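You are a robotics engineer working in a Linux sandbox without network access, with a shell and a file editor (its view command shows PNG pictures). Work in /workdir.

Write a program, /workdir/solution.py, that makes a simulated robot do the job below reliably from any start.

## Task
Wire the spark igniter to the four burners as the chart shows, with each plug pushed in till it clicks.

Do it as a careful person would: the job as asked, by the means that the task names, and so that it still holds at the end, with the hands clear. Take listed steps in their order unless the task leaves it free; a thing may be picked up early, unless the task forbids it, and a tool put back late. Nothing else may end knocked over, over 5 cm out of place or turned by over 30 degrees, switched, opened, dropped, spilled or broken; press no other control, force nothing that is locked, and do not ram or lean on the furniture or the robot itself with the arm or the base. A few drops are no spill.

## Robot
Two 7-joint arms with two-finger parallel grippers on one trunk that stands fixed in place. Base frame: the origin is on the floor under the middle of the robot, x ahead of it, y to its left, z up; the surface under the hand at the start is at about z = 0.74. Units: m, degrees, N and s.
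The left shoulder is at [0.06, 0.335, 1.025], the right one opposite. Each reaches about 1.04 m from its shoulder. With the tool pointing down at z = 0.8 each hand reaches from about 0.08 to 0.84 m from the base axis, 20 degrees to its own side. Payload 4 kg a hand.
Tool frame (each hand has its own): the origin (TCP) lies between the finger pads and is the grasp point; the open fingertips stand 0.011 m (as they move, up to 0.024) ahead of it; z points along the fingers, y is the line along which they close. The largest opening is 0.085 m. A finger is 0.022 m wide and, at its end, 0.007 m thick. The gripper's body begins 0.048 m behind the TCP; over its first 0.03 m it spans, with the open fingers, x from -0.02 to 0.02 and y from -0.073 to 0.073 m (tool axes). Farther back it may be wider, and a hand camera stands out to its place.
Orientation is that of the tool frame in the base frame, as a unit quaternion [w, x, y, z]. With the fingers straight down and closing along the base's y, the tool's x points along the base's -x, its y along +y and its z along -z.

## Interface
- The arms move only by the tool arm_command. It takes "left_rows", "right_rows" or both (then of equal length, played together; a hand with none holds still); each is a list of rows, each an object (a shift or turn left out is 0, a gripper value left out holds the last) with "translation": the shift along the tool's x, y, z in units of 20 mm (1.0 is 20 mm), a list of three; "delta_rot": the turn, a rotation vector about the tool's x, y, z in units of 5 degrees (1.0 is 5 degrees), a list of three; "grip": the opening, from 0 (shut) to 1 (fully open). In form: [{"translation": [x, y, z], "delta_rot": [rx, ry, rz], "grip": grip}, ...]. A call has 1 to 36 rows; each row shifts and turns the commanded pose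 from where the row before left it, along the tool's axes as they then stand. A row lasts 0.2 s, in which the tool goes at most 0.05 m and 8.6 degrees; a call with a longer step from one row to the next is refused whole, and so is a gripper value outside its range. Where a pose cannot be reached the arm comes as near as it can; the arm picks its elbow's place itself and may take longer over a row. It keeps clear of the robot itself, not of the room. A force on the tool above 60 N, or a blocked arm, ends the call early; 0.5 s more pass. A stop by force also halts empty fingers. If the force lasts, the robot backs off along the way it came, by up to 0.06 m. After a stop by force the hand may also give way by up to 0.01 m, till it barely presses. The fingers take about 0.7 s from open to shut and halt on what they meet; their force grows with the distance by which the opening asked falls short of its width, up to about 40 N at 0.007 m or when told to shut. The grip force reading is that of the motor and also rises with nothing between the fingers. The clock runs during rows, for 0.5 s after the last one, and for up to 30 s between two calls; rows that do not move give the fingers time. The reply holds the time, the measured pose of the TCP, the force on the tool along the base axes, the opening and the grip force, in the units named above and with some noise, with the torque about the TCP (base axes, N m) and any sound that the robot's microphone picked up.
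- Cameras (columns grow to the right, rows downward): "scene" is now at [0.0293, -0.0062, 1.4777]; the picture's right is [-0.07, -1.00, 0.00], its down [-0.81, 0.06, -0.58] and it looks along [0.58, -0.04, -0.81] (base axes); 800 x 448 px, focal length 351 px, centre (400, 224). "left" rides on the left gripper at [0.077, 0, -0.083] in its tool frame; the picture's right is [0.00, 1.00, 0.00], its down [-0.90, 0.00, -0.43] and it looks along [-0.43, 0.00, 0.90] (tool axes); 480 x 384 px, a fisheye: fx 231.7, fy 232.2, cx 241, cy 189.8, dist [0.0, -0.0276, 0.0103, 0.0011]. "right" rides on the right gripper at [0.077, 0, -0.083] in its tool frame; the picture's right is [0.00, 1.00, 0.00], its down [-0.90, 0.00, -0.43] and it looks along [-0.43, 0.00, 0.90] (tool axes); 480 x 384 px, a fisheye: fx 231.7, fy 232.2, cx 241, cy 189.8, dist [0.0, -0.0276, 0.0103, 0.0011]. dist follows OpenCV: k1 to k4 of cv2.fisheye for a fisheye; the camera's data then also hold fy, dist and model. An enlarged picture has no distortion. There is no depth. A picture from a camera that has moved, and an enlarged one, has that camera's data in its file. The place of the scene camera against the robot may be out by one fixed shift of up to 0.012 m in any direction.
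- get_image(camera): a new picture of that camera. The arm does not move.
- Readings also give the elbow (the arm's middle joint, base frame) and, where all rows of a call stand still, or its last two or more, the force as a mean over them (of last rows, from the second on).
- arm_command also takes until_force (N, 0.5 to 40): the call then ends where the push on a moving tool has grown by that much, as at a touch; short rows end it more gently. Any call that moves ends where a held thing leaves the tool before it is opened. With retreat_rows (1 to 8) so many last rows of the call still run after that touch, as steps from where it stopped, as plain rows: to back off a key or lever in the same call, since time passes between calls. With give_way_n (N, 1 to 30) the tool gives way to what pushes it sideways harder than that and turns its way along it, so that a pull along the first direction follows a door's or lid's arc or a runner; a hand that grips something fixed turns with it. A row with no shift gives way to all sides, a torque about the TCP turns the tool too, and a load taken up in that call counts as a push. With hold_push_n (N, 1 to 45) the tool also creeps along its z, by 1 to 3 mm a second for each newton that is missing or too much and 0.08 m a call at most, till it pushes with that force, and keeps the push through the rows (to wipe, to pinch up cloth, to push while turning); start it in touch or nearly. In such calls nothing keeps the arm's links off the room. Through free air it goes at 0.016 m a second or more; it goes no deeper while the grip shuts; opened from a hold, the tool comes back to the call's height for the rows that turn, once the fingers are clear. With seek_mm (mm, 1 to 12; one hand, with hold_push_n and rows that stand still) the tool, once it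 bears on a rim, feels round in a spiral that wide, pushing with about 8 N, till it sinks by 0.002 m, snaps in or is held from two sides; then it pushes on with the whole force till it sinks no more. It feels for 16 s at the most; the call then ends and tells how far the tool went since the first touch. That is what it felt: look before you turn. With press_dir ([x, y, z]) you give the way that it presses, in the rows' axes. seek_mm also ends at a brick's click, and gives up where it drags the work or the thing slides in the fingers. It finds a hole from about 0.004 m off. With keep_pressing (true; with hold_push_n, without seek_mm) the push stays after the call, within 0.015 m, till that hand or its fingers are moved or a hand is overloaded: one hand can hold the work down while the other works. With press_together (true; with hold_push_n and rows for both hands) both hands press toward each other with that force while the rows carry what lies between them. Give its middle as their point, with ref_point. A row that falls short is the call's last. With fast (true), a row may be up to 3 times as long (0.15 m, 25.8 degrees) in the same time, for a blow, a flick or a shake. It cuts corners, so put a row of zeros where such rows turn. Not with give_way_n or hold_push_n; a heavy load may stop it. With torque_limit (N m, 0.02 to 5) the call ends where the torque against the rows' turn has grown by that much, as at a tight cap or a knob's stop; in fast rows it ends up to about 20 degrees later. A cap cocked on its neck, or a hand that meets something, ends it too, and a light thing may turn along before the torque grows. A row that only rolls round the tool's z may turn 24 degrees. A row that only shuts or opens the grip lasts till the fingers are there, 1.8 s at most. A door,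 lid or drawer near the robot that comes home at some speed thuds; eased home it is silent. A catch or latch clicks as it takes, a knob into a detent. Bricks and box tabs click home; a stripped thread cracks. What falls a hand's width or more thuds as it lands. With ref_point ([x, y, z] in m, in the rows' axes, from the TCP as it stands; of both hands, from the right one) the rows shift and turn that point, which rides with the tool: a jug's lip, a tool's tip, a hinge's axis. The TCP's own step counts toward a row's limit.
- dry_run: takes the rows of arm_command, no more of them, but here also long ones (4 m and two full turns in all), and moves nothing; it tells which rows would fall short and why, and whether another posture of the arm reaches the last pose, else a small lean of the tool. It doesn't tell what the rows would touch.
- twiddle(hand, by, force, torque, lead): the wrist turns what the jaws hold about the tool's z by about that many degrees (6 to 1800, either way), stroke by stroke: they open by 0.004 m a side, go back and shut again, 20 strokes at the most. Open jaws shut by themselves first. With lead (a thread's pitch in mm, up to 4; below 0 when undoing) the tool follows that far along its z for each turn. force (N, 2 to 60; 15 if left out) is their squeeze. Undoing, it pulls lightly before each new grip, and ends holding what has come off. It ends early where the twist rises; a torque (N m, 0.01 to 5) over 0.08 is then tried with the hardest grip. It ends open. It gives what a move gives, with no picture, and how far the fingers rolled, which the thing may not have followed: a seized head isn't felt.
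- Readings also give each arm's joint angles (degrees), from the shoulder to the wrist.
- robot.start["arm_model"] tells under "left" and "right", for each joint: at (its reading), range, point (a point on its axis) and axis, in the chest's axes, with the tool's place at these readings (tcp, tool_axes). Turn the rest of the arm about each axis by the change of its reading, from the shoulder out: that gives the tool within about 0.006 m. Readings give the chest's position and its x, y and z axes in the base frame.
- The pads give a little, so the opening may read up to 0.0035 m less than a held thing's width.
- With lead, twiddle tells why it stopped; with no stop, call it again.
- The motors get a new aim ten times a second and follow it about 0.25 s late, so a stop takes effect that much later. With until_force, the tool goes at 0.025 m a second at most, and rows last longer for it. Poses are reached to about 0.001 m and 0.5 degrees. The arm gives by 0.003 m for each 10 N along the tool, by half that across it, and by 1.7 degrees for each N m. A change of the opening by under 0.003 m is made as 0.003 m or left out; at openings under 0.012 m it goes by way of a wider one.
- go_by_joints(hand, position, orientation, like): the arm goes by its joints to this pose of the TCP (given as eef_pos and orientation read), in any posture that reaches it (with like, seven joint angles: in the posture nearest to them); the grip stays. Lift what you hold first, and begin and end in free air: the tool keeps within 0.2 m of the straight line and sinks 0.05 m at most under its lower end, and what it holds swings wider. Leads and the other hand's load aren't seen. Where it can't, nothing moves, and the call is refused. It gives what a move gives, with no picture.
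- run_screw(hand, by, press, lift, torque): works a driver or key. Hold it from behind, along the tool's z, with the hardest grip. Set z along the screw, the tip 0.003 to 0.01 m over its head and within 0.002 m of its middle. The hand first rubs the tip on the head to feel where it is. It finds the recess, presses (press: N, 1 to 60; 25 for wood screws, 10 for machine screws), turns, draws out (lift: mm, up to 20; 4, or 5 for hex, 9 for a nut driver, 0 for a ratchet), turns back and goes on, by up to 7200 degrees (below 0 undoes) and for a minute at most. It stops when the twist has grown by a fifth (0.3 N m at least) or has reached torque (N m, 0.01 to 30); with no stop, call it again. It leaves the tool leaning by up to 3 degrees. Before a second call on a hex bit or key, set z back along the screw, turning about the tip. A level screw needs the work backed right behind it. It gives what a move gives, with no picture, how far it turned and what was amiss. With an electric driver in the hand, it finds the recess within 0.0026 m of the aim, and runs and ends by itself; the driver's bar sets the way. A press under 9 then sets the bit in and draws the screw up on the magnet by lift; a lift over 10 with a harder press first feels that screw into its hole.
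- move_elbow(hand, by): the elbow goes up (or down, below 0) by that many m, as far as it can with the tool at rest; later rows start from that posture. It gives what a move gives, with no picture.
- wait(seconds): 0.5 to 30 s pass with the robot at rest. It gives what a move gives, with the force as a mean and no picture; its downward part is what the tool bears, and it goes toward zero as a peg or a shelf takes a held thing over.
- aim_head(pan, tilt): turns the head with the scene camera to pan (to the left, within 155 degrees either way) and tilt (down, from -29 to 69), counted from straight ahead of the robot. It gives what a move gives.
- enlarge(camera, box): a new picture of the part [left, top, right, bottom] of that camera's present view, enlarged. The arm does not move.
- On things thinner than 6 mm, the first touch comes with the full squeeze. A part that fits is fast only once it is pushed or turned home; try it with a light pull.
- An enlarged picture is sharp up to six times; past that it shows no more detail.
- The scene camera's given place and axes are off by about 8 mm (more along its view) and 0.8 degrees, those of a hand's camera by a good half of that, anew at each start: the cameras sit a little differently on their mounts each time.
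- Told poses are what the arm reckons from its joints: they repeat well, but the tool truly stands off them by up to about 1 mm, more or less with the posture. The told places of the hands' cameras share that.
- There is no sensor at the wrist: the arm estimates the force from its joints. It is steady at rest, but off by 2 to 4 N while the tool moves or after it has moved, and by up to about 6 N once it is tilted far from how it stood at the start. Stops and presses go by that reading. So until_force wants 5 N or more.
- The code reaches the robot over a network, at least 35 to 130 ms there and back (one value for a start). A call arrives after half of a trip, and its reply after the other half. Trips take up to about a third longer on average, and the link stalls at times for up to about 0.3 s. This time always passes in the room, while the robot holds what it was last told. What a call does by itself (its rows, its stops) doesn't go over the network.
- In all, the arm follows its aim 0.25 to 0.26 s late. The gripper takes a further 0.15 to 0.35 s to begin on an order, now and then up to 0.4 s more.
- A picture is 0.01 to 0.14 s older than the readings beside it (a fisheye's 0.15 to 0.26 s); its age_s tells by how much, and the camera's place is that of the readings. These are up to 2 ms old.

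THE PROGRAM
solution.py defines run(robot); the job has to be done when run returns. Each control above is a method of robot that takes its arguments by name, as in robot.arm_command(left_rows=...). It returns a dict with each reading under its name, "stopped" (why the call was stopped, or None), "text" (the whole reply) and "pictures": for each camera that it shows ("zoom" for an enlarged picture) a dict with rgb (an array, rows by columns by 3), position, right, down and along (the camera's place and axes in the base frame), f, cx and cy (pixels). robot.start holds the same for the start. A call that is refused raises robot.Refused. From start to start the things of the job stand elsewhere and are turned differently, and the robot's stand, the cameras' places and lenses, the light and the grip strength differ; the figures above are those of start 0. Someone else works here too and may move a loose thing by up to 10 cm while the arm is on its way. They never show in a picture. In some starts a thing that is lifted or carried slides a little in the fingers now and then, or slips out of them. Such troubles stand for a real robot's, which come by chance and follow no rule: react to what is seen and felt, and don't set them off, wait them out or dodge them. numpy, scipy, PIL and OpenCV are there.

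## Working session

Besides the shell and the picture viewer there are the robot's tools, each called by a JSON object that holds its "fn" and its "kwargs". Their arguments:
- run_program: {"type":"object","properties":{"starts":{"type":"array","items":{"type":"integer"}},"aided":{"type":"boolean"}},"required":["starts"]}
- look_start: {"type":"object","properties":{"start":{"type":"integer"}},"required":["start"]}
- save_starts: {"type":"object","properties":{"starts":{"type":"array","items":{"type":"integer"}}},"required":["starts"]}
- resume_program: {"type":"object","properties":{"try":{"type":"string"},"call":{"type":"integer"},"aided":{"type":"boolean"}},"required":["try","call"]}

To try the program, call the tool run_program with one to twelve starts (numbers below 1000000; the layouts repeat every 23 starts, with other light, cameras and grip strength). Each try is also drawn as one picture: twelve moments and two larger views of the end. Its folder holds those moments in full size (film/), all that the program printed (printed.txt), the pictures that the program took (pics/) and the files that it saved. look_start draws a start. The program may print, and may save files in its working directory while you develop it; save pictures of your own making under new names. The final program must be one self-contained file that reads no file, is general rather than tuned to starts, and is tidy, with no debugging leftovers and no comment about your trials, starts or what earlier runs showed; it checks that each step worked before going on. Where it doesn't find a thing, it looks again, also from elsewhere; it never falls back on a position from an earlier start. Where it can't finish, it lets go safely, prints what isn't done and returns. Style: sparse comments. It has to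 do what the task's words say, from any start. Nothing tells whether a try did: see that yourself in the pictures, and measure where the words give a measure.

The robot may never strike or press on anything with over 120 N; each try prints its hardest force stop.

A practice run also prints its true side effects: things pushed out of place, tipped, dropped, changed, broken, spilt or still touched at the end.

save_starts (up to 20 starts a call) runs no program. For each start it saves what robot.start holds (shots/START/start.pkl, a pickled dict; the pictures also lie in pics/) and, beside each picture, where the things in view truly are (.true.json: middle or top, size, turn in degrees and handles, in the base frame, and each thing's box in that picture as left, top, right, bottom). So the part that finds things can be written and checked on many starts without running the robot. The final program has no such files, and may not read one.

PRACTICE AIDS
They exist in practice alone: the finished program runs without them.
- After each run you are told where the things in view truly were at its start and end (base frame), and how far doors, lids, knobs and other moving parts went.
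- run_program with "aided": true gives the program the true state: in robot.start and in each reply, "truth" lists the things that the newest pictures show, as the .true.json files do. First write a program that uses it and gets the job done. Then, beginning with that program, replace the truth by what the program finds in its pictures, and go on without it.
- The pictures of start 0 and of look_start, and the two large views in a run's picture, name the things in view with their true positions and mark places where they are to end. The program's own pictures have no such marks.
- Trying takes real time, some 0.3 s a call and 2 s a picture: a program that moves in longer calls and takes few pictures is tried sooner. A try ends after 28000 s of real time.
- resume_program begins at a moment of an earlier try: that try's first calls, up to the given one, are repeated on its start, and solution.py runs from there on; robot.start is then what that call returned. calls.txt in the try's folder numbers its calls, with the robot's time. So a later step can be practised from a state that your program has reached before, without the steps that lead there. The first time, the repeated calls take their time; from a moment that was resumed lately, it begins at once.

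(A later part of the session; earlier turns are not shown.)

```bash
cd /workdir/dev; cat p4_arm.py p5_bench.py
```

```text
# ---------------------------------------------------------------- arms

FULL_OPENING = 0.085
FINGER_TIP = 0.024
FINGER_HALF = 0.011


def rows_between(start, end, step, turn):
    (p0, r0), (p1, r1) = start, end
    spin = Rotation.from_matrix(r0.T @ r1).as_rotvec()
    count = int(max(1, np.ceil(np.linalg.norm(p1 - p0) / step), np.ceil(np.degrees(np.linalg.norm(spin)) / turn)))
    frames = [r0 @ Rotation.from_rotvec(spin * i / count).as_matrix() for i in range(count)]
    return [{'translation': (r.T @ (p1 - p0) / count / 0.02).tolist(),
             'delta_rot': (np.degrees(spin) / count / 5).tolist()} for r in frames]


def enlarged(robot, camera, whole, points, fix):
    """An enlarged picture that holds the given points; whole is the camera's full view as it stands."""
    pixels = whole.project(np.asarray(points).reshape(-1, 3))
    size = np.array(whole.rgb.shape[1::-1], float)
    shape = size if camera == 'scene' else np.full(2, size.min())
    half = shape / 2 * np.clip((np.ptp(pixels, axis=0) / shape).max(), 1 / 6, 1)
    middle = np.clip((pixels.min(0) + pixels.max(0)) / 2, half, size - half)
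    box = [int(v) for v in np.rint(np.r_[middle - half, middle + half])]
    return View(robot.enlarge(camera=camera, box=box)['pictures']['zoom'], fix)


def cube(centre, half):
    return centre + np.array(list(itertools.product((-1, 1), repeat=3))) * half


class Arm:
    def __init__(self, robot, name, sounds):
        self.robot, self.name, self.sounds = robot, name, sounds
        self.sign = 1 if name == 'left' else -1
        self.note(robot.start)
        self.aim = self.pose
        self.fix = np.zeros(6)
        self.sockets = None
        position, axes = self.pose
        self.camera = robot.start['pictures'][name]
        self.mount = {key: axes.T @ self.camera[key] for key in ('right', 'down', 'along')}
        self.lens = axes.T @ (self.camera['position'] - position)
        model = robot.start['arm_model'][name]
        shoulder, elbow, wrist = (np.array(model['point'][i]) for i in (1, 3, 5))
        self.shoulder = shoulder + robot.start['chest position']
        self.span = np.linalg.norm(elbow - shoulder) + np.linalg.norm(wrist - elbow)
        self.hand_length = np.linalg.norm(model['tcp'] - wrist)

    def note(self, reply):
        w, x, y, z = reply[self.name + '_orientation']
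        self.pose = (np.array(reply[self.name + '_eef_pos']), Rotation.from_quat([x, y, z, w]).as_matrix())
        self.force = np.array(reply[self.name + '_wrist_force'])
        self.width = reply[self.name + '_grip_width']
        self.reply = reply
        if reply.get('heard'):
            self.sounds.append(str(reply['heard']))
            print('   heard', reply['heard'], reply['clock'])  #DBG
        return reply['stopped']

    def slack(self, position, axes):
        """How much reach the arm has left at this pose."""
        return self.span - np.linalg.norm(position - self.hand_length * axes[:, 2] - self.shoulder)

    def command(self, rows, **options):
        stopped = self.note(self.robot.arm_command(**{self.name + '_rows': rows}, **options))
        if stopped:
            self.aim = self.pose
            print('   stop', self.name, self.reply['clock'], self.pose[0], self.force, stopped[:90])  #DBG
        return stopped

    def move(self, *poses, step=0.035, turn=7.0, opening=None, **options):
        """Straight through the poses; returns why it stopped, if it did."""
        rows = []
        for start, end in zip((self.aim,) + poses, poses):
            rows += rows_between(start, end, step, turn)
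        if opening is not None:
            rows[0]['grip'] = opening / FULL_OPENING
        self.aim = poses[-1]
        for i in range(0, len(rows), 36):
            stopped = self.command(rows[i:i + 36], **options)
            if stopped:
                return stopped
        return None

    def go(self, *poses, **options):
        """A move through free air that has to arrive."""
        stopped = self.move(*poses, **options)
        if not stopped and self.error(poses[-1]) > 0.003:
            self.settle()
            if self.error(poses[-1]) > 0.003:
                print('   short', self.name, poses[-1][0], self.pose[0], self.error(poses[-1]), self.reply['text'][-200:])  #DBG
                self.aim = self.pose
                stopped = self.move(poses[-1], **options)
        if stopped or self.error(poses[-1]) > 0.006:
            self.aim = self.pose
            raise Trouble(f'the {self.name} hand did not get where it should')

    def error(self, pose):
        turn = Rotation.from_matrix(pose[1].T @ self.pose[1]).magnitude()
        return max(np.linalg.norm(pose[0] - self.pose[0]), 0.1 * turn)

    def shifted(self, shift):
        return self.aim[0] + shift, self.aim[1]

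    def settle(self):
        self.note(self.robot.wait(seconds=0.5))

    def grip(self, opening):
        self.command([{'grip': opening / FULL_OPENING}])

    def look(self, points):
        self.settle()
        position, axes = self.pose
        whole = dict(self.camera, position=position + axes @ self.lens, **{k: axes @ v for k, v in self.mount.items()})
        return enlarged(self.robot, self.name, View(whole, self.fix), points, self.fix)

    def rest_pose(self):
        return np.array([0.33, 0.45 * self.sign, 1.08]), tool_axes()

    def travel(self, pose, height, **options):
        """To a pose by way of a safe height."""
        here, there = self.aim[0].copy(), pose[0].copy()
        here[2], there[2] = max(here[2], height), max(there[2], height)
        way = [(here, self.aim[1])] if here[2] > self.aim[0][2] + 0.001 else []
        way += [(there, pose[1])] if there[2] > pose[0][2] + 0.001 else []
        self.go(*way, pose, **options)


def adjust(sightings, sockets, spread):
    """Camera correction and socket places that best explain (view, socket index, pixel) sightings."""
    scale = np.r_[[0.006] * 3, [0.01] * 3, np.full(sockets.size, spread)]

    def residuals(x):
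        fix, places = (x * scale)[:6], sockets + (x * scale)[6:].reshape(-1, 3)
        views = {view: view.correct(fix) for view, _, _ in sightings}
        misses = [(views[view].project(places[i]) - pixel) / 0.5 for view, i, pixel in sightings]
        misses = np.concatenate(misses)
        return np.r_[np.sign(misses) * 2 * np.sqrt(np.log1p((misses / 2) ** 2)), x]
    x = np.zeros(len(scale))
    x = least_squares(lambda x: np.r_[np.concatenate([v.correct((x * scale)[:6]).project(sockets[i] + (x * scale)[6 + 3 * i:9 + 3 * i]) - u for v, i, u in sightings]), x], x).x
    x = least_squares(residuals, x).x
    worst = residuals(x)[:2 * len(sightings)]
    if len(sightings) > 21: print('   adjust', len(sightings), (x * scale)[:3] * 1000, np.degrees((x * scale)[3:6]), 'rms', worst.std() / 2, abs(worst).max() / 2)  #DBG
    return (x * scale)[:6], sockets + (x * scale)[6:].reshape(-1, 3)


# ---------------------------------------------------------------- the bench

class Bench:
    """What is known of the bench. Sockets 0 to 3 are the igniter's, 4 to 7 the burners', from the left."""

    def __init__(self, robot):
        self.robot = robot
        self.sounds = []
        self.arms = [Arm(robot, name, self.sounds) for name in ('left', 'right')]
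        self.scene_fix = np.zeros(6)
        self.scene = None
        self.sockets = None
        self.yaw = 0.0
        self.table = TABLE
        self.wiring = {}
        self.seated = {}

    @property
    def normal(self):
        return heading(self.yaw)

    @property
    def side(self):
        return heading(self.yaw + 90)

    def depth(self, points):
        """How far points lie behind the fronts of the boxes."""
        return (points - self.sockets.mean(0)) @ self.normal

    def park(self, arm):
        if arm.error(arm.rest_pose()) > 0.01:
            arm.travel(arm.rest_pose(), self.table + 0.16)

    def aim_head(self, pan, tilt):
        self.robot.aim_head(pan=pan, tilt=tilt)
        self.scene = self.robot.get_image(camera='scene')['pictures']['scene']

    def look(self, points):
        return enlarged(self.robot, 'scene', View(self.scene, self.scene_fix), points, self.scene_fix)

    def survey(self):
        for arm in self.arms:
            self.park(arm)
        for pan, tilt in ((0, 52), (8, 46), (-8, 48), (20, 52), (-20, 52)):
            self.aim_head(pan, tilt)
            try:
                sightings = self.find_sockets()
                self.read_chart()
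                break
            except Trouble as trouble:
                print('looking again:', trouble)
        else:
            raise Trouble('the igniter, the burners and the chart were not all found')
        for arm in self.arms:
            self.calibrate(arm)
            self.park(arm)
        self.sockets = np.array([np.nanmean([arm.sockets[i] for arm in self.arms], axis=0) for i in range(8)])
        if np.isnan(self.sockets).any():
            raise Trouble('a socket was not seen from close by')
        for arm in self.arms:
            arm.sockets = np.where(np.isnan(arm.sockets), self.sockets, arm.sockets)
        self.yaw = row_yaw(self.sockets)
        self.table = self.sockets[:, 2].mean() - SOCKET_HEIGHT
        self.scene_fix, _ = adjust(sightings, self.sockets, 0.0005)
        print('sockets', self.yaw, self.table, '\n', np.hstack([arm.sockets for arm in self.arms]), self.wiring)  #DBG

    def find_sockets(self):
        height = TABLE + SOCKET_HEIGHT
        view = self.look(cube(np.array([0.68, 0, height]), [0.2, 0.5, 0]))
        igniter = find_igniter(view, (0.68, 0), (0.25, 0.35), height)
        if igniter is None:
            raise Trouble('the igniter is not in view')
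        view = self.look(cube(igniter[0], [0.05, 0.42, 0]))
        middle, yaw = find_igniter(view, igniter[0], (0.04, 0.12), height) or igniter
        burners = find_burners(view, middle, yaw)
        if len(burners) < 4:
            raise Trouble('not all burners are in view')
        self.yaw = row_yaw(np.array(burners))
        self.sockets = np.array([middle + (1.5 - i) * SOCKET_PITCH * self.side for i in range(4)] + burners)
        if abs(self.depth(self.sockets)).max() > 0.01:
            raise Trouble('the sockets do not lie in a row')
        self.numbers = [face_sign(view, p + 0.023 * UP, self.yaw, (0.015, 0.0145), light=True) for p in self.sockets[:4]]
        self.letters = [face_sign(view, p + 0.028 * self.side + 0.007 * UP, self.yaw, (0.016, 0.024)) for p in burners]
        pixels = [hole_centre(view, p, self.side, 0.004, 'either') for p in self.sockets]
        return [(view, i, view.project(self.sockets[i]) if pixel is None else pixel) for i, pixel in enumerate(pixels)]

    def read_chart(self):
        behind = self.sockets.mean(0) + 0.22 * self.normal + 0.11 * UP
        colours, numbers, letters = zip(*chart_rows(self.look(cube(behind, [0.08, 0.34, 0.12]))))
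        ends = zip(pair_signs(numbers, self.numbers), pair_signs(letters, self.letters))
        self.wiring = {colour: (int(number), 4 + int(letter)) for colour, (number, letter) in zip(colours, ends)}

    def calibrate(self, arm):
        """Measure the sockets and the hand camera's true mounting from several sides."""
        stations = [(0.02, 0, 30, 0.25), (0.24, 0, 30, 0.19), (0.0, -25, 42, 0.18), (0.12, 30, 25, 0.19),
                    (0.03, 10, 8, 0.2), (0.25, -22, 38, 0.18), (0.22, 15, 20, 0.2), (0.05, 0, 35, 0.17)]
        own = [i for i in range(8) if i < 4 or (self.sockets[i] - self.sockets[:4].mean(0)) @ self.side * arm.sign > 0]
        guess, places, sightings = self.sockets.copy(), self.sockets.copy(), []
        for number, (offset, yaw, tilt, distance) in enumerate(stations):
            target = places[:4].mean(0) + offset * arm.sign * self.side
            axes = tool_axes(self.yaw + yaw * arm.sign, tilt)
            camera = target - distance * (axes @ arm.mount['along'])
            try:
                arm.travel((camera - axes @ arm.lens, axes), 0.0, opening=FULL_OPENING)
            except Trouble:
                continue
            view = arm.look(cube(target, [0.03, 0.12, 0.03]))
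            if not sightings:
                igniter = find_igniter(view, places[:4].mean(0), (0.06, 0.13), places[:4, 2].mean())
                if igniter is None:
                    continue
                guess = places = places + igniter[0] - places[:4].mean(0)
            for i in own:
                known = any(j == i for _, j, _ in sightings)
                reach = 0.016 if i >= 4 and not known else 0.01
                pixel = hole_centre(view, places[i], self.side, reach, 'ringed' if i < 4 else 'plain')
                if pixel is not None:
                    sightings.append((view, i, pixel))
            if sightings:
                arm.fix, places = adjust(sightings, guess, 0.02)
            counts = np.bincount([i for _, i, _ in sightings], minlength=8)
            if number >= 5 and counts[own].min() >= 2:
                break
        if not sightings:
            raise Trouble(f'the {arm.name} hand does not see the igniter')
        print('   counts', counts)  #DBG
        arm.sockets = np.where((counts >= 2)[:, None], places, np.nan)
```

```bash
cd /workdir/dev; cat p6_job.py
```

```text
# ---------------------------------------------------------------- the job

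OPENING = 0.027
GRIP_BEHIND = 0.003
STAND_OFF = 0.03


def hand_points(pose, width):
    """Points on the outside of the gripper and its camera."""
    half = width / 2
    slices = [(FINGER_TIP, FINGER_HALF, half + 0.007), (0.005, FINGER_HALF, half + 0.009), (-0.012, 0.014, half + 0.018),
              (-0.03, 0.02, half + 0.036), (-0.048, 0.02, 0.068), (-0.065, 0.02, 0.072), (-0.08, 0.04, 0.05)]
    points = [(x, y, z) for z, dx, dy in slices for x in (-dx, 0, dx) for y in np.linspace(-dy, dy, 9)]
    return pose[0] + np.vstack([points, cube(np.array([0.077, 0, -0.083]), 0.02)]) @ pose[1].T


def covered(view, points, colours=HUES):
    """The share of the points behind or on which a lead shows."""
    mask = np.any([view.masks[colour] for colour in colours], axis=0).astype(np.float32)
    return float(view.sample(mask, points.reshape(-1, 3)).mean())


def strip(centre, yaw, along, across):
    return lattice(centre, heading(yaw), heading(yaw + 90), np.arange(*along, 0.001), np.arange(*across, 0.001))


def crowding(view, centre, yaw, colour, radius):
    """How much other cord lies where the fingers would close on a thing of this radius."""
    outer = OPENING / 2 + 0.008
    sides = [strip(centre, yaw + turn, (-0.013, 0.0135), (radius + 0.003, outer)) for turn in (0, 180)]
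    middle = strip(centre, yaw, (-0.013, 0.0135), (-radius - 0.003, radius + 0.003))
    return covered(view, np.array(sides)) + covered(view, middle, set(HUES) - {colour})


def trace_cord(view, plug, height, length=0.2):
    """Points and headings (toward the plug) along the cord, 5 mm apart."""
    own = cv2.GaussianBlur(view.masks[plug.colour].astype(np.float32), (0, 0), 1.5)
    other = np.any([m for colour, m in view.masks.items() if colour != plug.colour], axis=0).astype(np.float32)
    image = np.maximum(own, 0.35 * other)
    point = view.meet(view.project(plug.centre - 0.026 * plug.axis), height * UP, UP)
    yaw, turns, path = plug.yaw, np.arange(-30, 31, 2.0), []
    for _ in range(int(length / 0.005)):
        ways = np.array([heading(yaw + turn) for turn in turns])
        score = view.sample(image, point - ways[:, None] * np.arange(0.004, 0.022, 0.002)[:, None]).mean(1)
        if score.max() < 0.3:
            break
        best = np.argmax(score - 0.002 * abs(turns))
        point, yaw = point - 0.005 * ways[best], wrap(yaw + turns[best])
        path.append((point, yaw))
    return path


class Job(Bench):
    def __init__(self, robot):
        super().__init__(robot)
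        self.tries = dict.fromkeys(HUES, 0)

    def seat(self, socket, arm=None):
        places = self.sockets if arm is None else arm.sockets
        return places[socket] - PLUG_HALF * self.normal

    def open_sockets(self, colour):
        free = [socket for socket in self.wiring[colour] if socket not in self.seated]
        return sorted(free, key=lambda socket: -self.sockets[socket] @ self.side)

    def blocked(self, points, margin=0.002, but=None):
        """Whether any point lies in a box or in a plug that is already in."""
        depth, height = self.depth(points), points[:, 2] - self.table
        boxes = [(self.sockets[:4].mean(0), 0.1, BOX_HEIGHT), (self.sockets[:4].mean(0), 0.122, 0.008)]
        boxes += [(socket, 0.046, BOX_HEIGHT + np.where(depth > 0.008, 0.028, 0)) for socket in self.sockets[4:]]
        for middle, half, top in boxes:
            if np.any((depth > -margin) & (abs((points - middle) @ self.side) < half + margin) & (height < top + margin)):
                return True
        for socket in set(self.seated) - {but}:
            beside = abs((points - self.sockets[socket]) @ self.side) < PLUG_RADIUS + margin
            if np.any(beside & (depth > -0.045) & (depth < 0) & (height < SOCKET_HEIGHT + PLUG_RADIUS + margin)):
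                return True
        return False

    def can_reach(self, arm, *poses):
        if min(arm.slack(*pose) for pose in poses) < 0.008:
            return False
        rows = [row for a, b in zip((arm.aim,) + poses, poses) for row in rows_between(a, b, 0.15, 20)]
        return 'short' not in self.robot.dry_run(**{arm.name + '_rows': rows[:36]})['text']

    def loose_plugs(self, view, colour, points):
        seats = [self.seat(socket) for socket, c in self.seated.items() if c == colour]
        seats = [view.meet(view.project(seat), points[0, 0], UP) for seat in seats]
        return [plug for plug in plug_candidates(view, colour, points)
                if all(np.linalg.norm(plug.centre - seat) > 0.014 for seat in seats)]

    # ------------------------------------------------------------ choosing

    def overview(self):
        middle = self.sockets.mean(0) - 0.15 * self.normal
        middle[2] = self.table + PLUG_RADIUS
        view = self.look(cube(middle, [0.19, 0.55, 0]))
        for socket, colour in list(self.seated.items()):
            if covered(view, strip(self.seat(socket), self.yaw, (-0.01, 0.01), (-0.004, 0.004)), [colour]) < 0.3:
                print(f'the {colour} plug has come out again')
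                del self.seated[socket]
        points = level_lattice(middle, 0.2, 0.62)
        plugs = {colour: self.loose_plugs(view, colour, points)[:len(self.open_sockets(colour))] for colour in HUES}
        return view, plugs

    def grasp_pose(self, plug, tilt):
        axes = tool_axes(plug.yaw, tilt)
        lowest = FINGER_TIP * np.cos(np.radians(tilt)) + FINGER_HALF * np.sin(np.radians(tilt))
        height = max(plug.centre[2] - PLUG_RADIUS, self.table) + 0.0012 + lowest
        point = plug.centre - GRIP_BEHIND * plug.axis
        return point - axes[:, 2] * (height - point[2]) / -axes[2, 2], axes

    def lean(self, arm, plug, socket):
        """The least tilt at which the arm reaches both plug and socket, and the reach then left."""
        seated = Plug(plug.colour, self.seat(socket) + 0.02 * self.normal, self.yaw)
        for tilt in (15, 20, 25, 30):
            slack = min(arm.slack(*self.grasp_pose(p, tilt)) for p in (plug, seated))
            if slack > 0.02:
                break
        return tilt, slack

    def awkward(self, view, plug):
        return (self.blocked(hand_points(self.grasp_pose(plug, 15), OPENING))
                or crowding(view, plug.centre - GRIP_BEHIND * plug.axis, plug.yaw, plug.colour, PLUG_RADIUS) > 0.02)

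    def choose(self, view, plugs):
        options = []
        for colour, loose in plugs.items():
            sockets = self.open_sockets(colour)
            loose = sorted(loose, key=lambda plug: -plug.centre @ self.side)
            if len(loose) < len(sockets):
                pairs = [(plug, min(sockets, key=lambda s: np.linalg.norm(self.seat(s) - plug.centre))) for plug in loose]
            else:
                pairs = zip(loose, sockets)
            for plug, socket in pairs:
                arm = max(self.arms, key=lambda a: min(self.lean(a, plug, socket)[1], 0.02)
                          + 0.01 * a.sign * np.tanh(4 * (plug.centre + self.seat(socket)) @ self.side))
                cost = np.linalg.norm(self.seat(socket) - plug.centre) + 0.5 * self.awkward(view, plug)
                cost += 0.3 * len(sockets) + 0.15 * self.tries[colour]
                options.append((cost, arm, plug, socket))
        return min(options, key=lambda option: option[0])[1:] if options else None

    # ------------------------------------------------------------ picking up

    def view_from_above(self, arm, point):
        position = point + 0.045 * self.normal
        position -= max(self.depth(position) - 0.03, 0) * self.normal
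        position[2] = self.table + 0.14
        axes = tool_axes(self.yaw, 0)
        while arm.slack(position, axes) < 0.025:
            position[:2] += 0.005 * unit(arm.shoulder[:2] - position[:2])
        arm.travel((position, axes), position[2], opening=0.06)
        return arm.look(cube(point - 0.03 * self.normal, [0.1, 0.1, 0]))

    def inspect(self, arm, plug):
        view = self.view_from_above(arm, plug.centre)
        near = self.loose_plugs(view, plug.colour, level_lattice(plug.centre, 0.12, 0.12))
        if not near:
            raise Trouble(f'the {plug.colour} plug is not where it was')
        guess = min(near, key=lambda p: np.linalg.norm(p.centre - plug.centre))
        if np.linalg.norm(guess.centre - plug.centre) > 0.04:
            raise Trouble(f'the {plug.colour} plug is not where it was')
        found = fit_plug([view], guess, (0.01, 0.01, 0.003, 15, 4))
        self.check('top', found)  #DBG
        return view, found

    def lower(self, arm, pose):
        """Down to a grasp, no further than a touch allows."""
        for _ in range(3):
            if not arm.move(pose, until_force=7):
                return
            if arm.pose[0][2] - pose[0][2] < 0.004:
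                arm.move(arm.shifted(0.0012 * UP))
                return
        raise Trouble('something is in the way of the fingers')

    def pick(self, arm, plug, top, tilt):
        position, axes = self.grasp_pose(plug, tilt)
        arm.travel((position + 0.05 * UP, axes), self.table + 0.14, opening=OPENING)
        view = arm.look(cube(plug.centre, [0.032, 0.032, 0.005]))
        if covered(view, strip(plug.centre, plug.yaw, (-0.01, 0.01), (-0.004, 0.004)), [plug.colour]) < 0.5:
            raise Trouble(f'the {plug.colour} plug has moved')
        plug = fit_plug([top, view], plug, (0.005, 0.005, 0.004, 8, 6))
        self.check('near', plug)  #DBG
        if plug.score < 0.6:
            raise Trouble(f'the {plug.colour} plug has moved')
        position, axes = self.grasp_pose(plug, tilt)
        arm.move((position + 0.04 * UP, axes))
        self.lower(arm, (position, axes))
        arm.grip(0.0)
        position, axes = arm.pose
        print('   gripped', arm.width, position[2] - self.table, arm.force)  #DBG
        if abs(arm.width - 2 * PLUG_RADIUS) > 0.0025:
            raise Trouble(f'the fingers did not close on the {plug.colour} plug alone')
        return axes.T @ (plug.centre - position) * [1, 0, 1], unit(axes.T @ plug.axis * [1, 0, 1])

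    # ------------------------------------------------------------ plugging in

    def holding_pose(self, held, centre, yaw):
        """The tool pose that puts the held plug level at centre."""
        offset, axis = held
        axes = tool_axes(yaw + np.degrees(np.arcsin(-axis[1])), np.degrees(np.arctan2(axis[2], -axis[0])))
        return centre - axes @ offset, axes

    def still_held(self, arm):
        if abs(arm.width - 2 * PLUG_RADIUS) > 0.003:
            raise Trouble('the plug slipped out of the fingers')

    def carry(self, arm, held, socket):
        start = arm.pose[0] + arm.pose[1] @ held[0]
        height = self.table + 0.075
        rise = (height - start[2]) * UP - max(self.depth(start) + 0.06, 0) * self.normal
        centre = self.seat(socket, arm) - (STAND_OFF + PLUG_TIP - PLUG_HALF) * self.normal
        above = np.r_[centre[:2], height]
        for poses in ([arm.shifted(0.015 * UP), arm.shifted(rise)],
                      [self.holding_pose(held, above, self.yaw), self.holding_pose(held, centre, self.yaw)]):
            arm.go(*poses, until_force=12)
            self.still_held(arm)

    def measure(self, arm, held, colour, socket):
        """The plug's place in the fingers and the socket's place, from one picture."""
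        position, axes = arm.aim
        centre = position + axes @ held[0]
        view = arm.look(np.vstack([cube(centre, [0.022, 0.015, 0.012]), cube(arm.sockets[socket], 0.012)]))
        self.still_held(arm)
        position, axes = arm.pose
        axis = axes @ held[1]
        guess = Plug(colour, position + axes @ held[0], yaw_of(axis), np.degrees(np.arcsin(axis[2])))
        plug = fit_plug([view], guess, (0.001, 0.001, 0.0007, 2, 1.5))
        self.check('held', plug, guess)  #DBG
        if plug.score < 0.75 or np.linalg.norm(plug.centre - guess.centre) > 0.002:
            starts = [Plug(colour, guess.centre + t * axis, guess.yaw, guess.pitch + p)
                      for t in (-0.007, 0, 0.007) for p in (-15, 0, 15)]
            plug = max((fit_plug([view], s, (0.006, 0.001, 0.004, 2, 12)) for s in starts), key=lambda p: p.score)
            self.check('slid', plug, guess)  #DBG
        held = axes.T @ (plug.centre - position), axes.T @ plug.axis
        tilt = np.degrees(np.arctan2(held[1][2], -held[1][0]))
        crossing = held[0] - held[1] * held[0][0] / held[1][0]
        ahead = (held[0] - crossing) @ held[1]
        if plug.score < 0.6 or not (2 < tilt < 40 and -0.004 < ahead < 0.011 and crossing[2] < 0.0225):
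            raise Trouble('the plug does not sit well in the fingers')
        hole = arm.sockets[socket]
        pixel = hole_centre(view, hole, self.side, 0.004, 'either')
        if pixel is not None:
            hole = view.meet(pixel, hole, self.normal)
        print('   hole', pixel is not None, (hole - arm.sockets[socket]) * 1000, 'tilt %.1f ahead %.4f depth %.4f' % (tilt, ahead, crossing[2]))  #DBG
        return held, hole

    def tip_depth(self, arm, held, hole):
        position, axes = arm.pose
        return (position + axes @ (held[0] + PLUG_TIP * held[1]) - hole) @ self.normal

    def insert(self, arm, held, colour, socket):
        for attempt in range(3):
            held, hole = self.measure(arm, held, colour, socket)
            ready = self.holding_pose(held, hole - (PLUG_TIP + 0.006) * self.normal, self.yaw)
            arm.go(ready, step=0.012)
            arm.settle()
            arm.move(arm.shifted(ready[0] - arm.pose[0]))
            self.still_held(arm)
            if self.push(arm, held, hole):
                return
            arm.go(self.holding_pose(held, hole - (PLUG_TIP + STAND_OFF) * self.normal, self.yaw), step=0.012)
        raise Trouble(f'the {colour} plug did not click')

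    def clicked(self, since):
        return any('snap' in sound or 'click' in sound for sound in self.sounds[since:])

    def push(self, arm, held, hole):
        since, rest = len(self.sounds), arm.force
        arm.move(arm.shifted(0.03 * self.normal), step=0.01, until_force=14)
        print('   touch', self.tip_depth(arm, held, hole), arm.force)  #DBG
        if not self.clicked(since) and self.tip_depth(arm, held, hole) < 0.0025:
            arm.command([{'translation': [0, 0, 0]}] * 3, hold_push_n=16, seek_mm=5, press_dir=(arm.aim[1].T @ self.normal).tolist())
            print('   sought', self.tip_depth(arm, held, hole), arm.force, arm.reply.get('the left tool went since the first touch'), arm.reply.get('the right tool went since the first touch'))  #DBG
        for _ in range(24):
            load = arm.force - rest
            along = -load @ self.normal
            print('     push %.4f' % self.tip_depth(arm, held, hole), load)  #DBG
            if self.clicked(since) or along > 50 or self.tip_depth(arm, held, hole) > 0.017:
                break
            sideways = load + along * self.normal
            arm.move(arm.shifted(0.003 * self.normal + 0.0002 * sideways))
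        self.relax(arm)
        return self.clicked(since)

    def relax(self, arm):
        arm.move(arm.pose)

    def let_go(self, arm):
        arm.grip(OPENING)
        arm.move(arm.shifted(0.045 * UP), step=0.015)

    def connect(self, arm, plug, socket):
        top, plug = self.inspect(arm, plug)
        tilt, slack = self.lean(arm, plug, socket)
        position, axes = self.grasp_pose(plug, tilt)
        if self.awkward(top, plug) or slack < 0.008 or not self.can_reach(arm, (position, axes)):
            self.clear(arm, plug, socket, top)
            return
        held = self.pick(arm, plug, top, tilt)
        self.carry(arm, held, socket)
        self.insert(arm, held, plug.colour, socket)
        self.seated[socket] = plug.colour
        self.tries[plug.colour] = 0
        self.let_go(arm)

    # ------------------------------------------------------------ moving a plug that cannot be taken as it lies

    def clear(self, arm, plug, socket, top):
        print(f'moving the {plug.colour} plug to a free place')
        level = self.table + CORD_RADIUS
        holds = [(plug.centre, plug.yaw, PLUG_RADIUS)]
        holds += [(point, yaw, CORD_RADIUS) for point, yaw in trace_cord(top, plug, level + 0.002)[2:]]
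        options = []
        for i, (point, yaw, radius) in enumerate(holds):
            crowd = crowding(top, point, yaw, plug.colour, radius)
            for flip in (0, 180):
                pose = (np.r_[point[:2], self.table + FINGER_TIP + 0.0007], tool_axes(yaw + flip, 0))
                if not self.blocked(hand_points(pose, OPENING)):
                    cost = 40 * max(crowd - 0.01, 0) + 0.05 * i + abs(wrap(yaw + flip - self.yaw)) / 200
                    options.append((cost, pose, radius))
        for _, pose, radius in sorted(options, key=lambda option: option[0])[:12]:
            for goal in self.free_places(arm, plug, socket, top, pose)[:3]:
                if self.can_reach(arm, pose, goal):
                    return self.shift(arm, pose, goal, radius)
        raise Trouble(f'no way to take the {plug.colour} lead')

    def free_places(self, arm, plug, socket, top, pose):
        """Tool poses that would leave the plug in the open, best first."""
        half = 0.2
        points = level_lattice(plug.centre, half, half)
        others = np.any([m for colour, m in top.masks.items() if colour != plug.colour], axis=0).astype(np.float32)
        taken = top.sample(others, points, np.nan)
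        wide = np.any([m for colour, m in self.wide.masks.items() if colour != plug.colour], axis=0).astype(np.float32)
        taken = np.where(np.isnan(taken), self.wide.sample(wide, points), taken) > 0.5
        room = cv2.distanceTransform((~taken).astype(np.uint8), cv2.DIST_L2, 5) / 1000
        anchors = [self.seat(s) for s, colour in self.seated.items() if colour == plug.colour]
        askew = wrap(self.yaw - plug.yaw)
        places = []
        for distance, way, share in itertools.product((0.0, 0.03, 0.05, 0.07, 0.1, 0.13), range(0, 360, 20), (0, 0.5, 1)):
            turn = Rotation.from_euler('z', share * askew, degrees=True).as_matrix()
            centre, yaw = plug.centre + distance * heading(way), plug.yaw + share * askew
            goal = (centre + turn @ (pose[0] - plug.centre), turn @ pose[1])
            if not -0.24 < self.depth(centre) < -0.065 or any(np.linalg.norm(centre - a) > 0.3 for a in anchors):
                continue
            if distance == 0 and (way or abs(share * askew) < 20) or self.blocked(hand_points(goal, OPENING), 0.008):
                continue
            line = centre + np.outer(np.linspace(-0.02, 0.02, 5), heading(yaw)) - plug.centre
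            cells = np.rint((line[:, :2] + half) * 1000).astype(int)
            cost = -min(room[cells[:, 0], cells[:, 1]].min(), 0.04) * 40 + 4 * distance + (abs(askew) * (1 - share) / 50) ** 2
            cost += 1.5 * np.linalg.norm(centre - self.seat(socket)) + 0.2 * share
            if self.depth(plug.centre) > -0.02:
                cost += 1 + heading(way) @ plug.axis
            places.append((cost, goal))
        return [goal for _, goal in sorted(places, key=lambda place: place[0])]

    def shift(self, arm, pose, goal, radius):
        print('   shift', pose[0], yaw_of(-pose[1][:, 0]), '->', goal[0], yaw_of(-goal[1][:, 0]), radius)  #DBG
        arm.travel((pose[0] + 0.04 * UP, pose[1]), self.table + 0.14, opening=OPENING)
        self.lower(arm, pose)
        arm.grip(0.0)
        print('   gripped', arm.width, arm.pose[0][2] - self.table, arm.force)  #DBG
        if arm.width < 0.001:
            raise Trouble('the fingers closed on nothing')
        lift = 0.008 * UP
        arm.go(arm.shifted(lift), (goal[0] + lift, goal[1]), until_force=12)
        arm.move((goal[0] + 0.002 * UP, goal[1]), until_force=7)
        self.let_go(arm)

    def recover(self, arm):
        """Lay down what the hand holds and get clear."""
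        arm.aim = arm.pose
        if 0.001 < arm.width < OPENING - 0.004:
            position, axes = arm.pose
            back = -max(self.depth(position) + 0.075, 0) * self.normal
            if position[2] > self.table + 0.035:
                arm.move(arm.shifted(back), until_force=12)
                down = np.r_[arm.aim[0][:2], self.table + 0.029]
                arm.move((down, axes), until_force=7)
        self.let_go(arm)

    def wire(self):
        for _ in range(40):
            self.wide, plugs = self.overview()
            if len(self.seated) == 8:
                return
            choice = self.choose(self.wide, plugs)
            if choice is None:
                raise Trouble('no loose plug in view')
            arm, plug, socket = choice
            print('step', arm.reply['clock'], arm.name, plug.colour, plug.centre, round(plug.yaw), '->', socket)  #DBG
            self.tries[plug.colour] += 1
            if max(self.tries.values()) > 4: raise Trouble('DBG too many tries')  #DBG
            try:
                self.connect(arm, plug, socket)
            except Trouble as trouble:
                print('trying again:', trouble)
                self.recover(arm)
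            self.park(arm)

    def check(self, tag, plug, guess=None):  #DBG
        things = [t for t in (getattr(self.robot, 'last_truth', None) or []) if t['name'] == plug.colour + ' plug']  #DBG
        text = '   %s %s yaw %.1f pitch %.1f score %.2f' % (tag, plug.centre, plug.yaw, plug.pitch, plug.score)  #DBG
        if guess: text += ' from guess %s %.1f' % (((plug.centre - guess.centre) * 1000).round(1), plug.pitch - guess.pitch)  #DBG
        if things:  #DBG
            t = min(things, key=lambda t: np.linalg.norm(plug.centre - t['centre']))  #DBG
            text += ' ERR %s yaw %.0f tilt %s' % (((plug.centre - t['centre']) * 1000).round(1), wrap(plug.yaw - t['yaw'] - 90), t.get('tilt'))  #DBG
        print(text, 'pic', self.robot.count)  #DBG


class Spy:  #DBG
    def __init__(s, r): s.r = r; s.start = r.start; s.Refused = r.Refused; s.last_truth = None; s.count = 0  #DBG
    def __getattr__(s, n):  #DBG
        def call(**k):  #DBG
            rep = getattr(s.r, n)(**k); s.count += 1  #DBG
            if n == 'enlarge':  #DBG
                t = rep.get('truth'); s.last_truth = t['things'] if isinstance(t, dict) else t  #DBG
                import pickle; pickle.dump((k['camera'], rep['pictures']['zoom'], s.last_truth, {a.name: (a.fix, a.pose) for a in s.job.arms}, s.job.scene_fix), open('z%03d.pkl' % s.count, 'wb'))  #DBG
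            return rep  #DBG
        return call  #DBG
def run(robot):
    robot = Spy(robot)  #DBG
    job = Job(robot)
    robot.job = job  #DBG
    try:
        job.survey()
        job.wire()
    except Trouble as trouble:
        print('not done:', trouble)
    print('seated', job.seated)  #DBG
    _say('seated', len(job.seated))  #DBG
```

```bash
cd /workdir/dev; cat p2_rack.py lib.py t3.py
```

```text
# ---------------------------------------------------------------- sockets and chart

def hole_response(view, grey, points, side, kind):
    """How much each point of an upright face looks like a socket: dark, with light all round it.

    kind is 'ringed' (a light ring on a dark face), 'plain' (a light face) or 'either'.
    """
    def around(radius):
        return np.array([view.sample(grey, points + d, np.nan) for d in circle(radius, side)])
    light = np.sort(around(0.0068), axis=0)[1]
    if kind == 'plain':
        light = np.minimum(light, around(0.011).min(0))
    score = light - view.sample(grey, points, np.nan)
    if kind == 'ringed':
        score = np.minimum(score, light - np.median(around(0.015), axis=0))
    return np.nan_to_num(score / (light + 10), nan=-1.0)


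def find_igniter(view, around, span, height):
    """The middle of the four ringed sockets and the yaw of their row, or None."""
    step = 0.001
    xs, ys = np.arange(-span[0], span[0], step), np.arange(-span[1], span[1], step)
    origin = np.array([around[0], around[1], height])
    points = lattice(origin, np.array([0, 1.0, 0]), np.array([1.0, 0, 0]), ys, xs)
    score = hole_response(view, view.grey(), points, np.array([0, 1.0, 0]), 'ringed')
    score = ndimage.maximum_filter(score, 3)
    best = (0.0, None, None)
    for yaw, scale in itertools.product(np.arange(-20, 20.1, 1.0), (0.97, 1.0, 1.03)):
        shifts = np.rint(np.outer(np.arange(4) - 1.5, heading(yaw + 90)[:2]) * SOCKET_PITCH * scale / step).astype(int)
        four = np.array([np.roll(score, -s, (0, 1)) for s in shifts])
        total = four.mean(0) + four.min(0)
        i = np.unravel_index(total.argmax(), total.shape)
        if total[i] > best[0]:
            best = (total[i], points[i], yaw)
    return best[1:] if best[0] > 0.45 else None


def hole_centre(view, guess, side, reach, kind):
    """The pixel of the round dark hole near guess, or None."""
    step = 0.00025
    grey = view.grey()
    coarse = np.arange(-reach, reach + 1e-6, 2 * step)
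    points = lattice(guess, side, UP, coarse, coarse)
    score = cv2.GaussianBlur(hole_response(view, grey, points, side, kind), (0, 0), 1.5)
    i = np.unravel_index(score.argmax(), score.shape)
    if score[i] < 0.2:
        return None
    centre, fine = points[i], np.arange(-0.0065, 0.00651, step)
    radius = np.hypot(*np.meshgrid(fine, fine))
    for _ in range(3):
        points = lattice(centre, side, UP, fine, fine)
        patch = view.sample(grey, points, np.nan)
        if np.isnan(patch).any():
            return None
        light, dark = np.median(patch[(radius > 0.005) & (radius < 0.0065)]), np.percentile(patch[radius < 0.003], 10)
        weight = np.clip((light - patch) / max(light - dark, 1.0) * 2 - 0.5, 0, 1)
        spill = weight[(radius > 0.005) & (radius < 0.0065)].mean()
        weight[radius > 0.005] = 0
        if weight.sum() < 1:
            return None
        centre = (points * weight[..., None]).sum((0, 1)) / weight.sum()
    size = np.sqrt(weight.sum() / np.pi) * step
    return view.project(centre) if spill < 0.1 and 0.6 < size / HOLE_RADIUS < 1.3 else None


def find_burners(view, middle, yaw):
    """The burners' sockets, from left to right along the igniter's row."""
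    side, along = heading(yaw + 90), np.arange(-0.45, 0.45, 0.0005)
    points = lattice(middle, side, UP, along, np.arange(-0.02, 0.02, 0.0005))
    score = hole_response(view, view.grey(), points, side, 'plain')
    score[:, abs(along) < 0.13] = -1
    found = []
    while len(found) < 4 and score.max() > 0.15:
        i = np.unravel_index(score.argmax(), score.shape)
        found.append(view.meet(view.project(points[i]), middle, UP))
        score[:, abs(along - along[i[1]]) < 0.09] = -1
    return sorted(found, key=lambda p: -p @ side)


def row_yaw(points):
    way = np.linalg.svd(points[:, :2] - points[:, :2].mean(0))[2][0]
    return wrap(yaw_of(way * np.sign(way[1])) - 90)


def glyph(patch, seed, light=False):
    """The printed sign nearest to the seed pixel, scaled to a standard size."""
    patch = patch.max() - patch if light else patch
    level = (np.percentile(patch, 3) + np.percentile(patch, 75)) / 2
    _, labels, stats, centres = cv2.connectedComponentsWithStats((patch < level).astype(np.uint8))
    rows, columns = patch.shape
    whole = [i for i, (x, y, w, h, area) in enumerate(stats)
             if i and x and y and x + w < columns and y + h < rows and h > 0.3 * rows and area > 0.25 * w * h]
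    if not whole:
        raise Trouble('a sign cannot be read')
    x, y, w, h, _ = stats[min(whole, key=lambda i: np.linalg.norm(centres[i] - seed))]
    sign = cv2.GaussianBlur(cv2.resize(patch[y:y + h, x:x + w], (24, 40), interpolation=cv2.INTER_AREA), (0, 0), 0.8)
    return unit((sign - sign.mean()).ravel())


def face_sign(view, centre, yaw, half, light=False):
    us, vs = np.arange(-half[0], half[0], 0.0004), np.arange(-half[1], half[1], 0.0004)
    patch = view.sample(view.grey(), lattice(centre, heading(yaw - 90), -UP, us, vs))
    return glyph(patch, np.array(patch.shape[::-1]) / 2, light)


def pair_signs(wanted, found):
    """For each sign of the chart, the index of the like sign on the parts."""
    likeness = np.array(wanted) @ np.array(found).T
    rows, columns = linear_sum_assignment(-likeness)
    if likeness[rows, columns].min() < 0.5:
        raise Trouble('the signs on the chart and on the parts do not match')
    return list(columns)


def chart_lines(view):
    """The chart's coloured lines from the top down, as (colour, left end, right end) in pixels."""
    options = {}
    for colour, mask in view.masks.items():
        count, labels, stats, _ = cv2.connectedComponentsWithStats(mask.astype(np.uint8))
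        options[colour] = []
        for i in np.flatnonzero(stats[1:, 2] > 30) + 1:
            points = np.argwhere(labels == i)[:, ::-1].astype(float)
            spread, ways = np.linalg.eigh(np.cov(points.T))
            half = ways[:, 1] * np.sign(ways[0, 1]) * np.sqrt(3 * spread[1])
            if spread[1] > 200 * spread[0] and abs(half[1]) < 0.5 * half[0]:
                options[colour].append((colour, points.mean(0) - half, points.mean(0) + half))
    for lines in itertools.product(*options.values()):
        lines = sorted(lines, key=lambda line: line[1][1])
        lengths = np.array([np.linalg.norm(b - a) for _, a, b in lines])
        gaps = np.linalg.norm(np.diff([a + b for _, a, b in lines], axis=0), axis=1) / 2
        if lengths.min() > 0.8 * lengths.max() and gaps.min() > 0.7 * gaps.max() and gaps.max() < 0.3 * lengths.min():
            return lines
    raise Trouble('the chart is not in view')


def chart_rows(view):
    """For each line of the chart: its colour, the number at its left end and the letter at its right end."""
    lines = chart_lines(view)
    flat = np.float32([(x, 100 + 60 * row) for row in range(4) for x in (100, 500)])
    to_flat, _ = cv2.findHomography(np.float32([end for line in lines for end in line[1:]]), flat)
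    sheet = cv2.warpPerspective(view.grey(), to_flat, (600, 380), flags=cv2.INTER_CUBIC)
    rows = []
    for row, (colour, _, _) in enumerate(lines):
        strip = sheet[64 + 60 * row:120 + 60 * row]
        rows.append((colour, glyph(strip[:, 44:94], (25, 30), light=True), glyph(strip[:, 509:559], (25, 30))))
    return rows


import sys,glob,time,pickle,json,os
_d=os.path.dirname(os.path.abspath(__file__)) if '__file__' in globals() else '.'
exec(''.join(open('/workdir/dev/'+f).read() for f in sorted(os.listdir('/workdir/dev')) if f[0]=='p' and f[1].isdigit()))
import builtins; print=builtins.print
def load(f): return list(pickle.load(open(f,'rb'))['pictures'].values())[0]
def truth(f): return pickle.load(open(f,'rb'))['truth']
def pic(f):
    p=json.load(open(f[:-4]+'.json')); p['rgb']=cv2.imread(f)[:,:,::-1].copy(); return p
def overlay(v,plugs=(),scale=1):
    im=v.rgb.copy()
    for c,m in v.masks.items():
        e=m&~ndimage.binary_erosion(m); im[e]=(255,255,255)
    im=cv2.resize(im,None,fx=scale,fy=scale,interpolation=cv2.INTER_NEAREST)
    for p in plugs:
        t=(v.position-p.centre)@p.axis
        for u in v.project(outline(v,p.centre,p.axis,(t<PLUG_HALF,t<-PLUG_HALF))): cv2.circle(im,tuple(np.rint((u+.5)*scale-.5).astype(int)),1,(0,0,0),-1)
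    return im[:,:,::-1]
def zload(run,n):
    cam,p,T,arms,sf=pickle.load(open(f'{run}/z{int(n):03d}.pkl','rb'))
    return View(p,sf if cam=='scene' else arms[cam][0]),T,cam,arms
from lib import *
import collections
R=collections.defaultdict(list); ims={}
for run in sys.argv[1:]:
  for l in open(run+'/log.txt'):
    w=l.split()
    if w and w[0]=='step': col=w[3]
    if w and w[0] in('top','near','held') and 'ERR' in l:
        if len(R[w[0],col])>=4: continue
        v,T,cam,_=zload(run,w[-1]); c=np.array([float(x) for x in l[l.index('[')+1:l.index(']')].split()])
        t=min([t for t in T if t['name']==col+' plug'],key=lambda t:np.linalg.norm(c-t['centre']))
        g=Plug(col,t['centre'],t['yaw']+90,t['tilt']-90)
        p=fit_plug([v],g,(0.01,0.01,0.01,10,10)); ray=unit(g.centre-v.position)
        R[w[0],col].append([(p.centre-g.centre)@ray*1000,p.pitch-g.pitch,p.score,np.linalg.norm(g.centre-v.position)*1000])
        u=v.project(g.centre); h=int(0.03*v.focal[0]/np.linalg.norm(g.centre-v.position)); k=max(1,round(150/h))
        im=cv2.copyMakeBorder(overlay(v,[p],k),300,300,300,300,0); x,y=(u*k+300).astype(int)
        ims[w[0],col]=cv2.resize(im[y-h*k:y+h*k,x-h*k:x+h*k],(330,330))
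for k in sorted(R): print(k,np.mean(R[k],0).round(2),np.std(R[k],0).round(2)[:2])
cv2.imwrite('../v/a.png',np.vstack([np.hstack([ims[a,c] for c in HUES]) for a in ('top','near','held')]))
```

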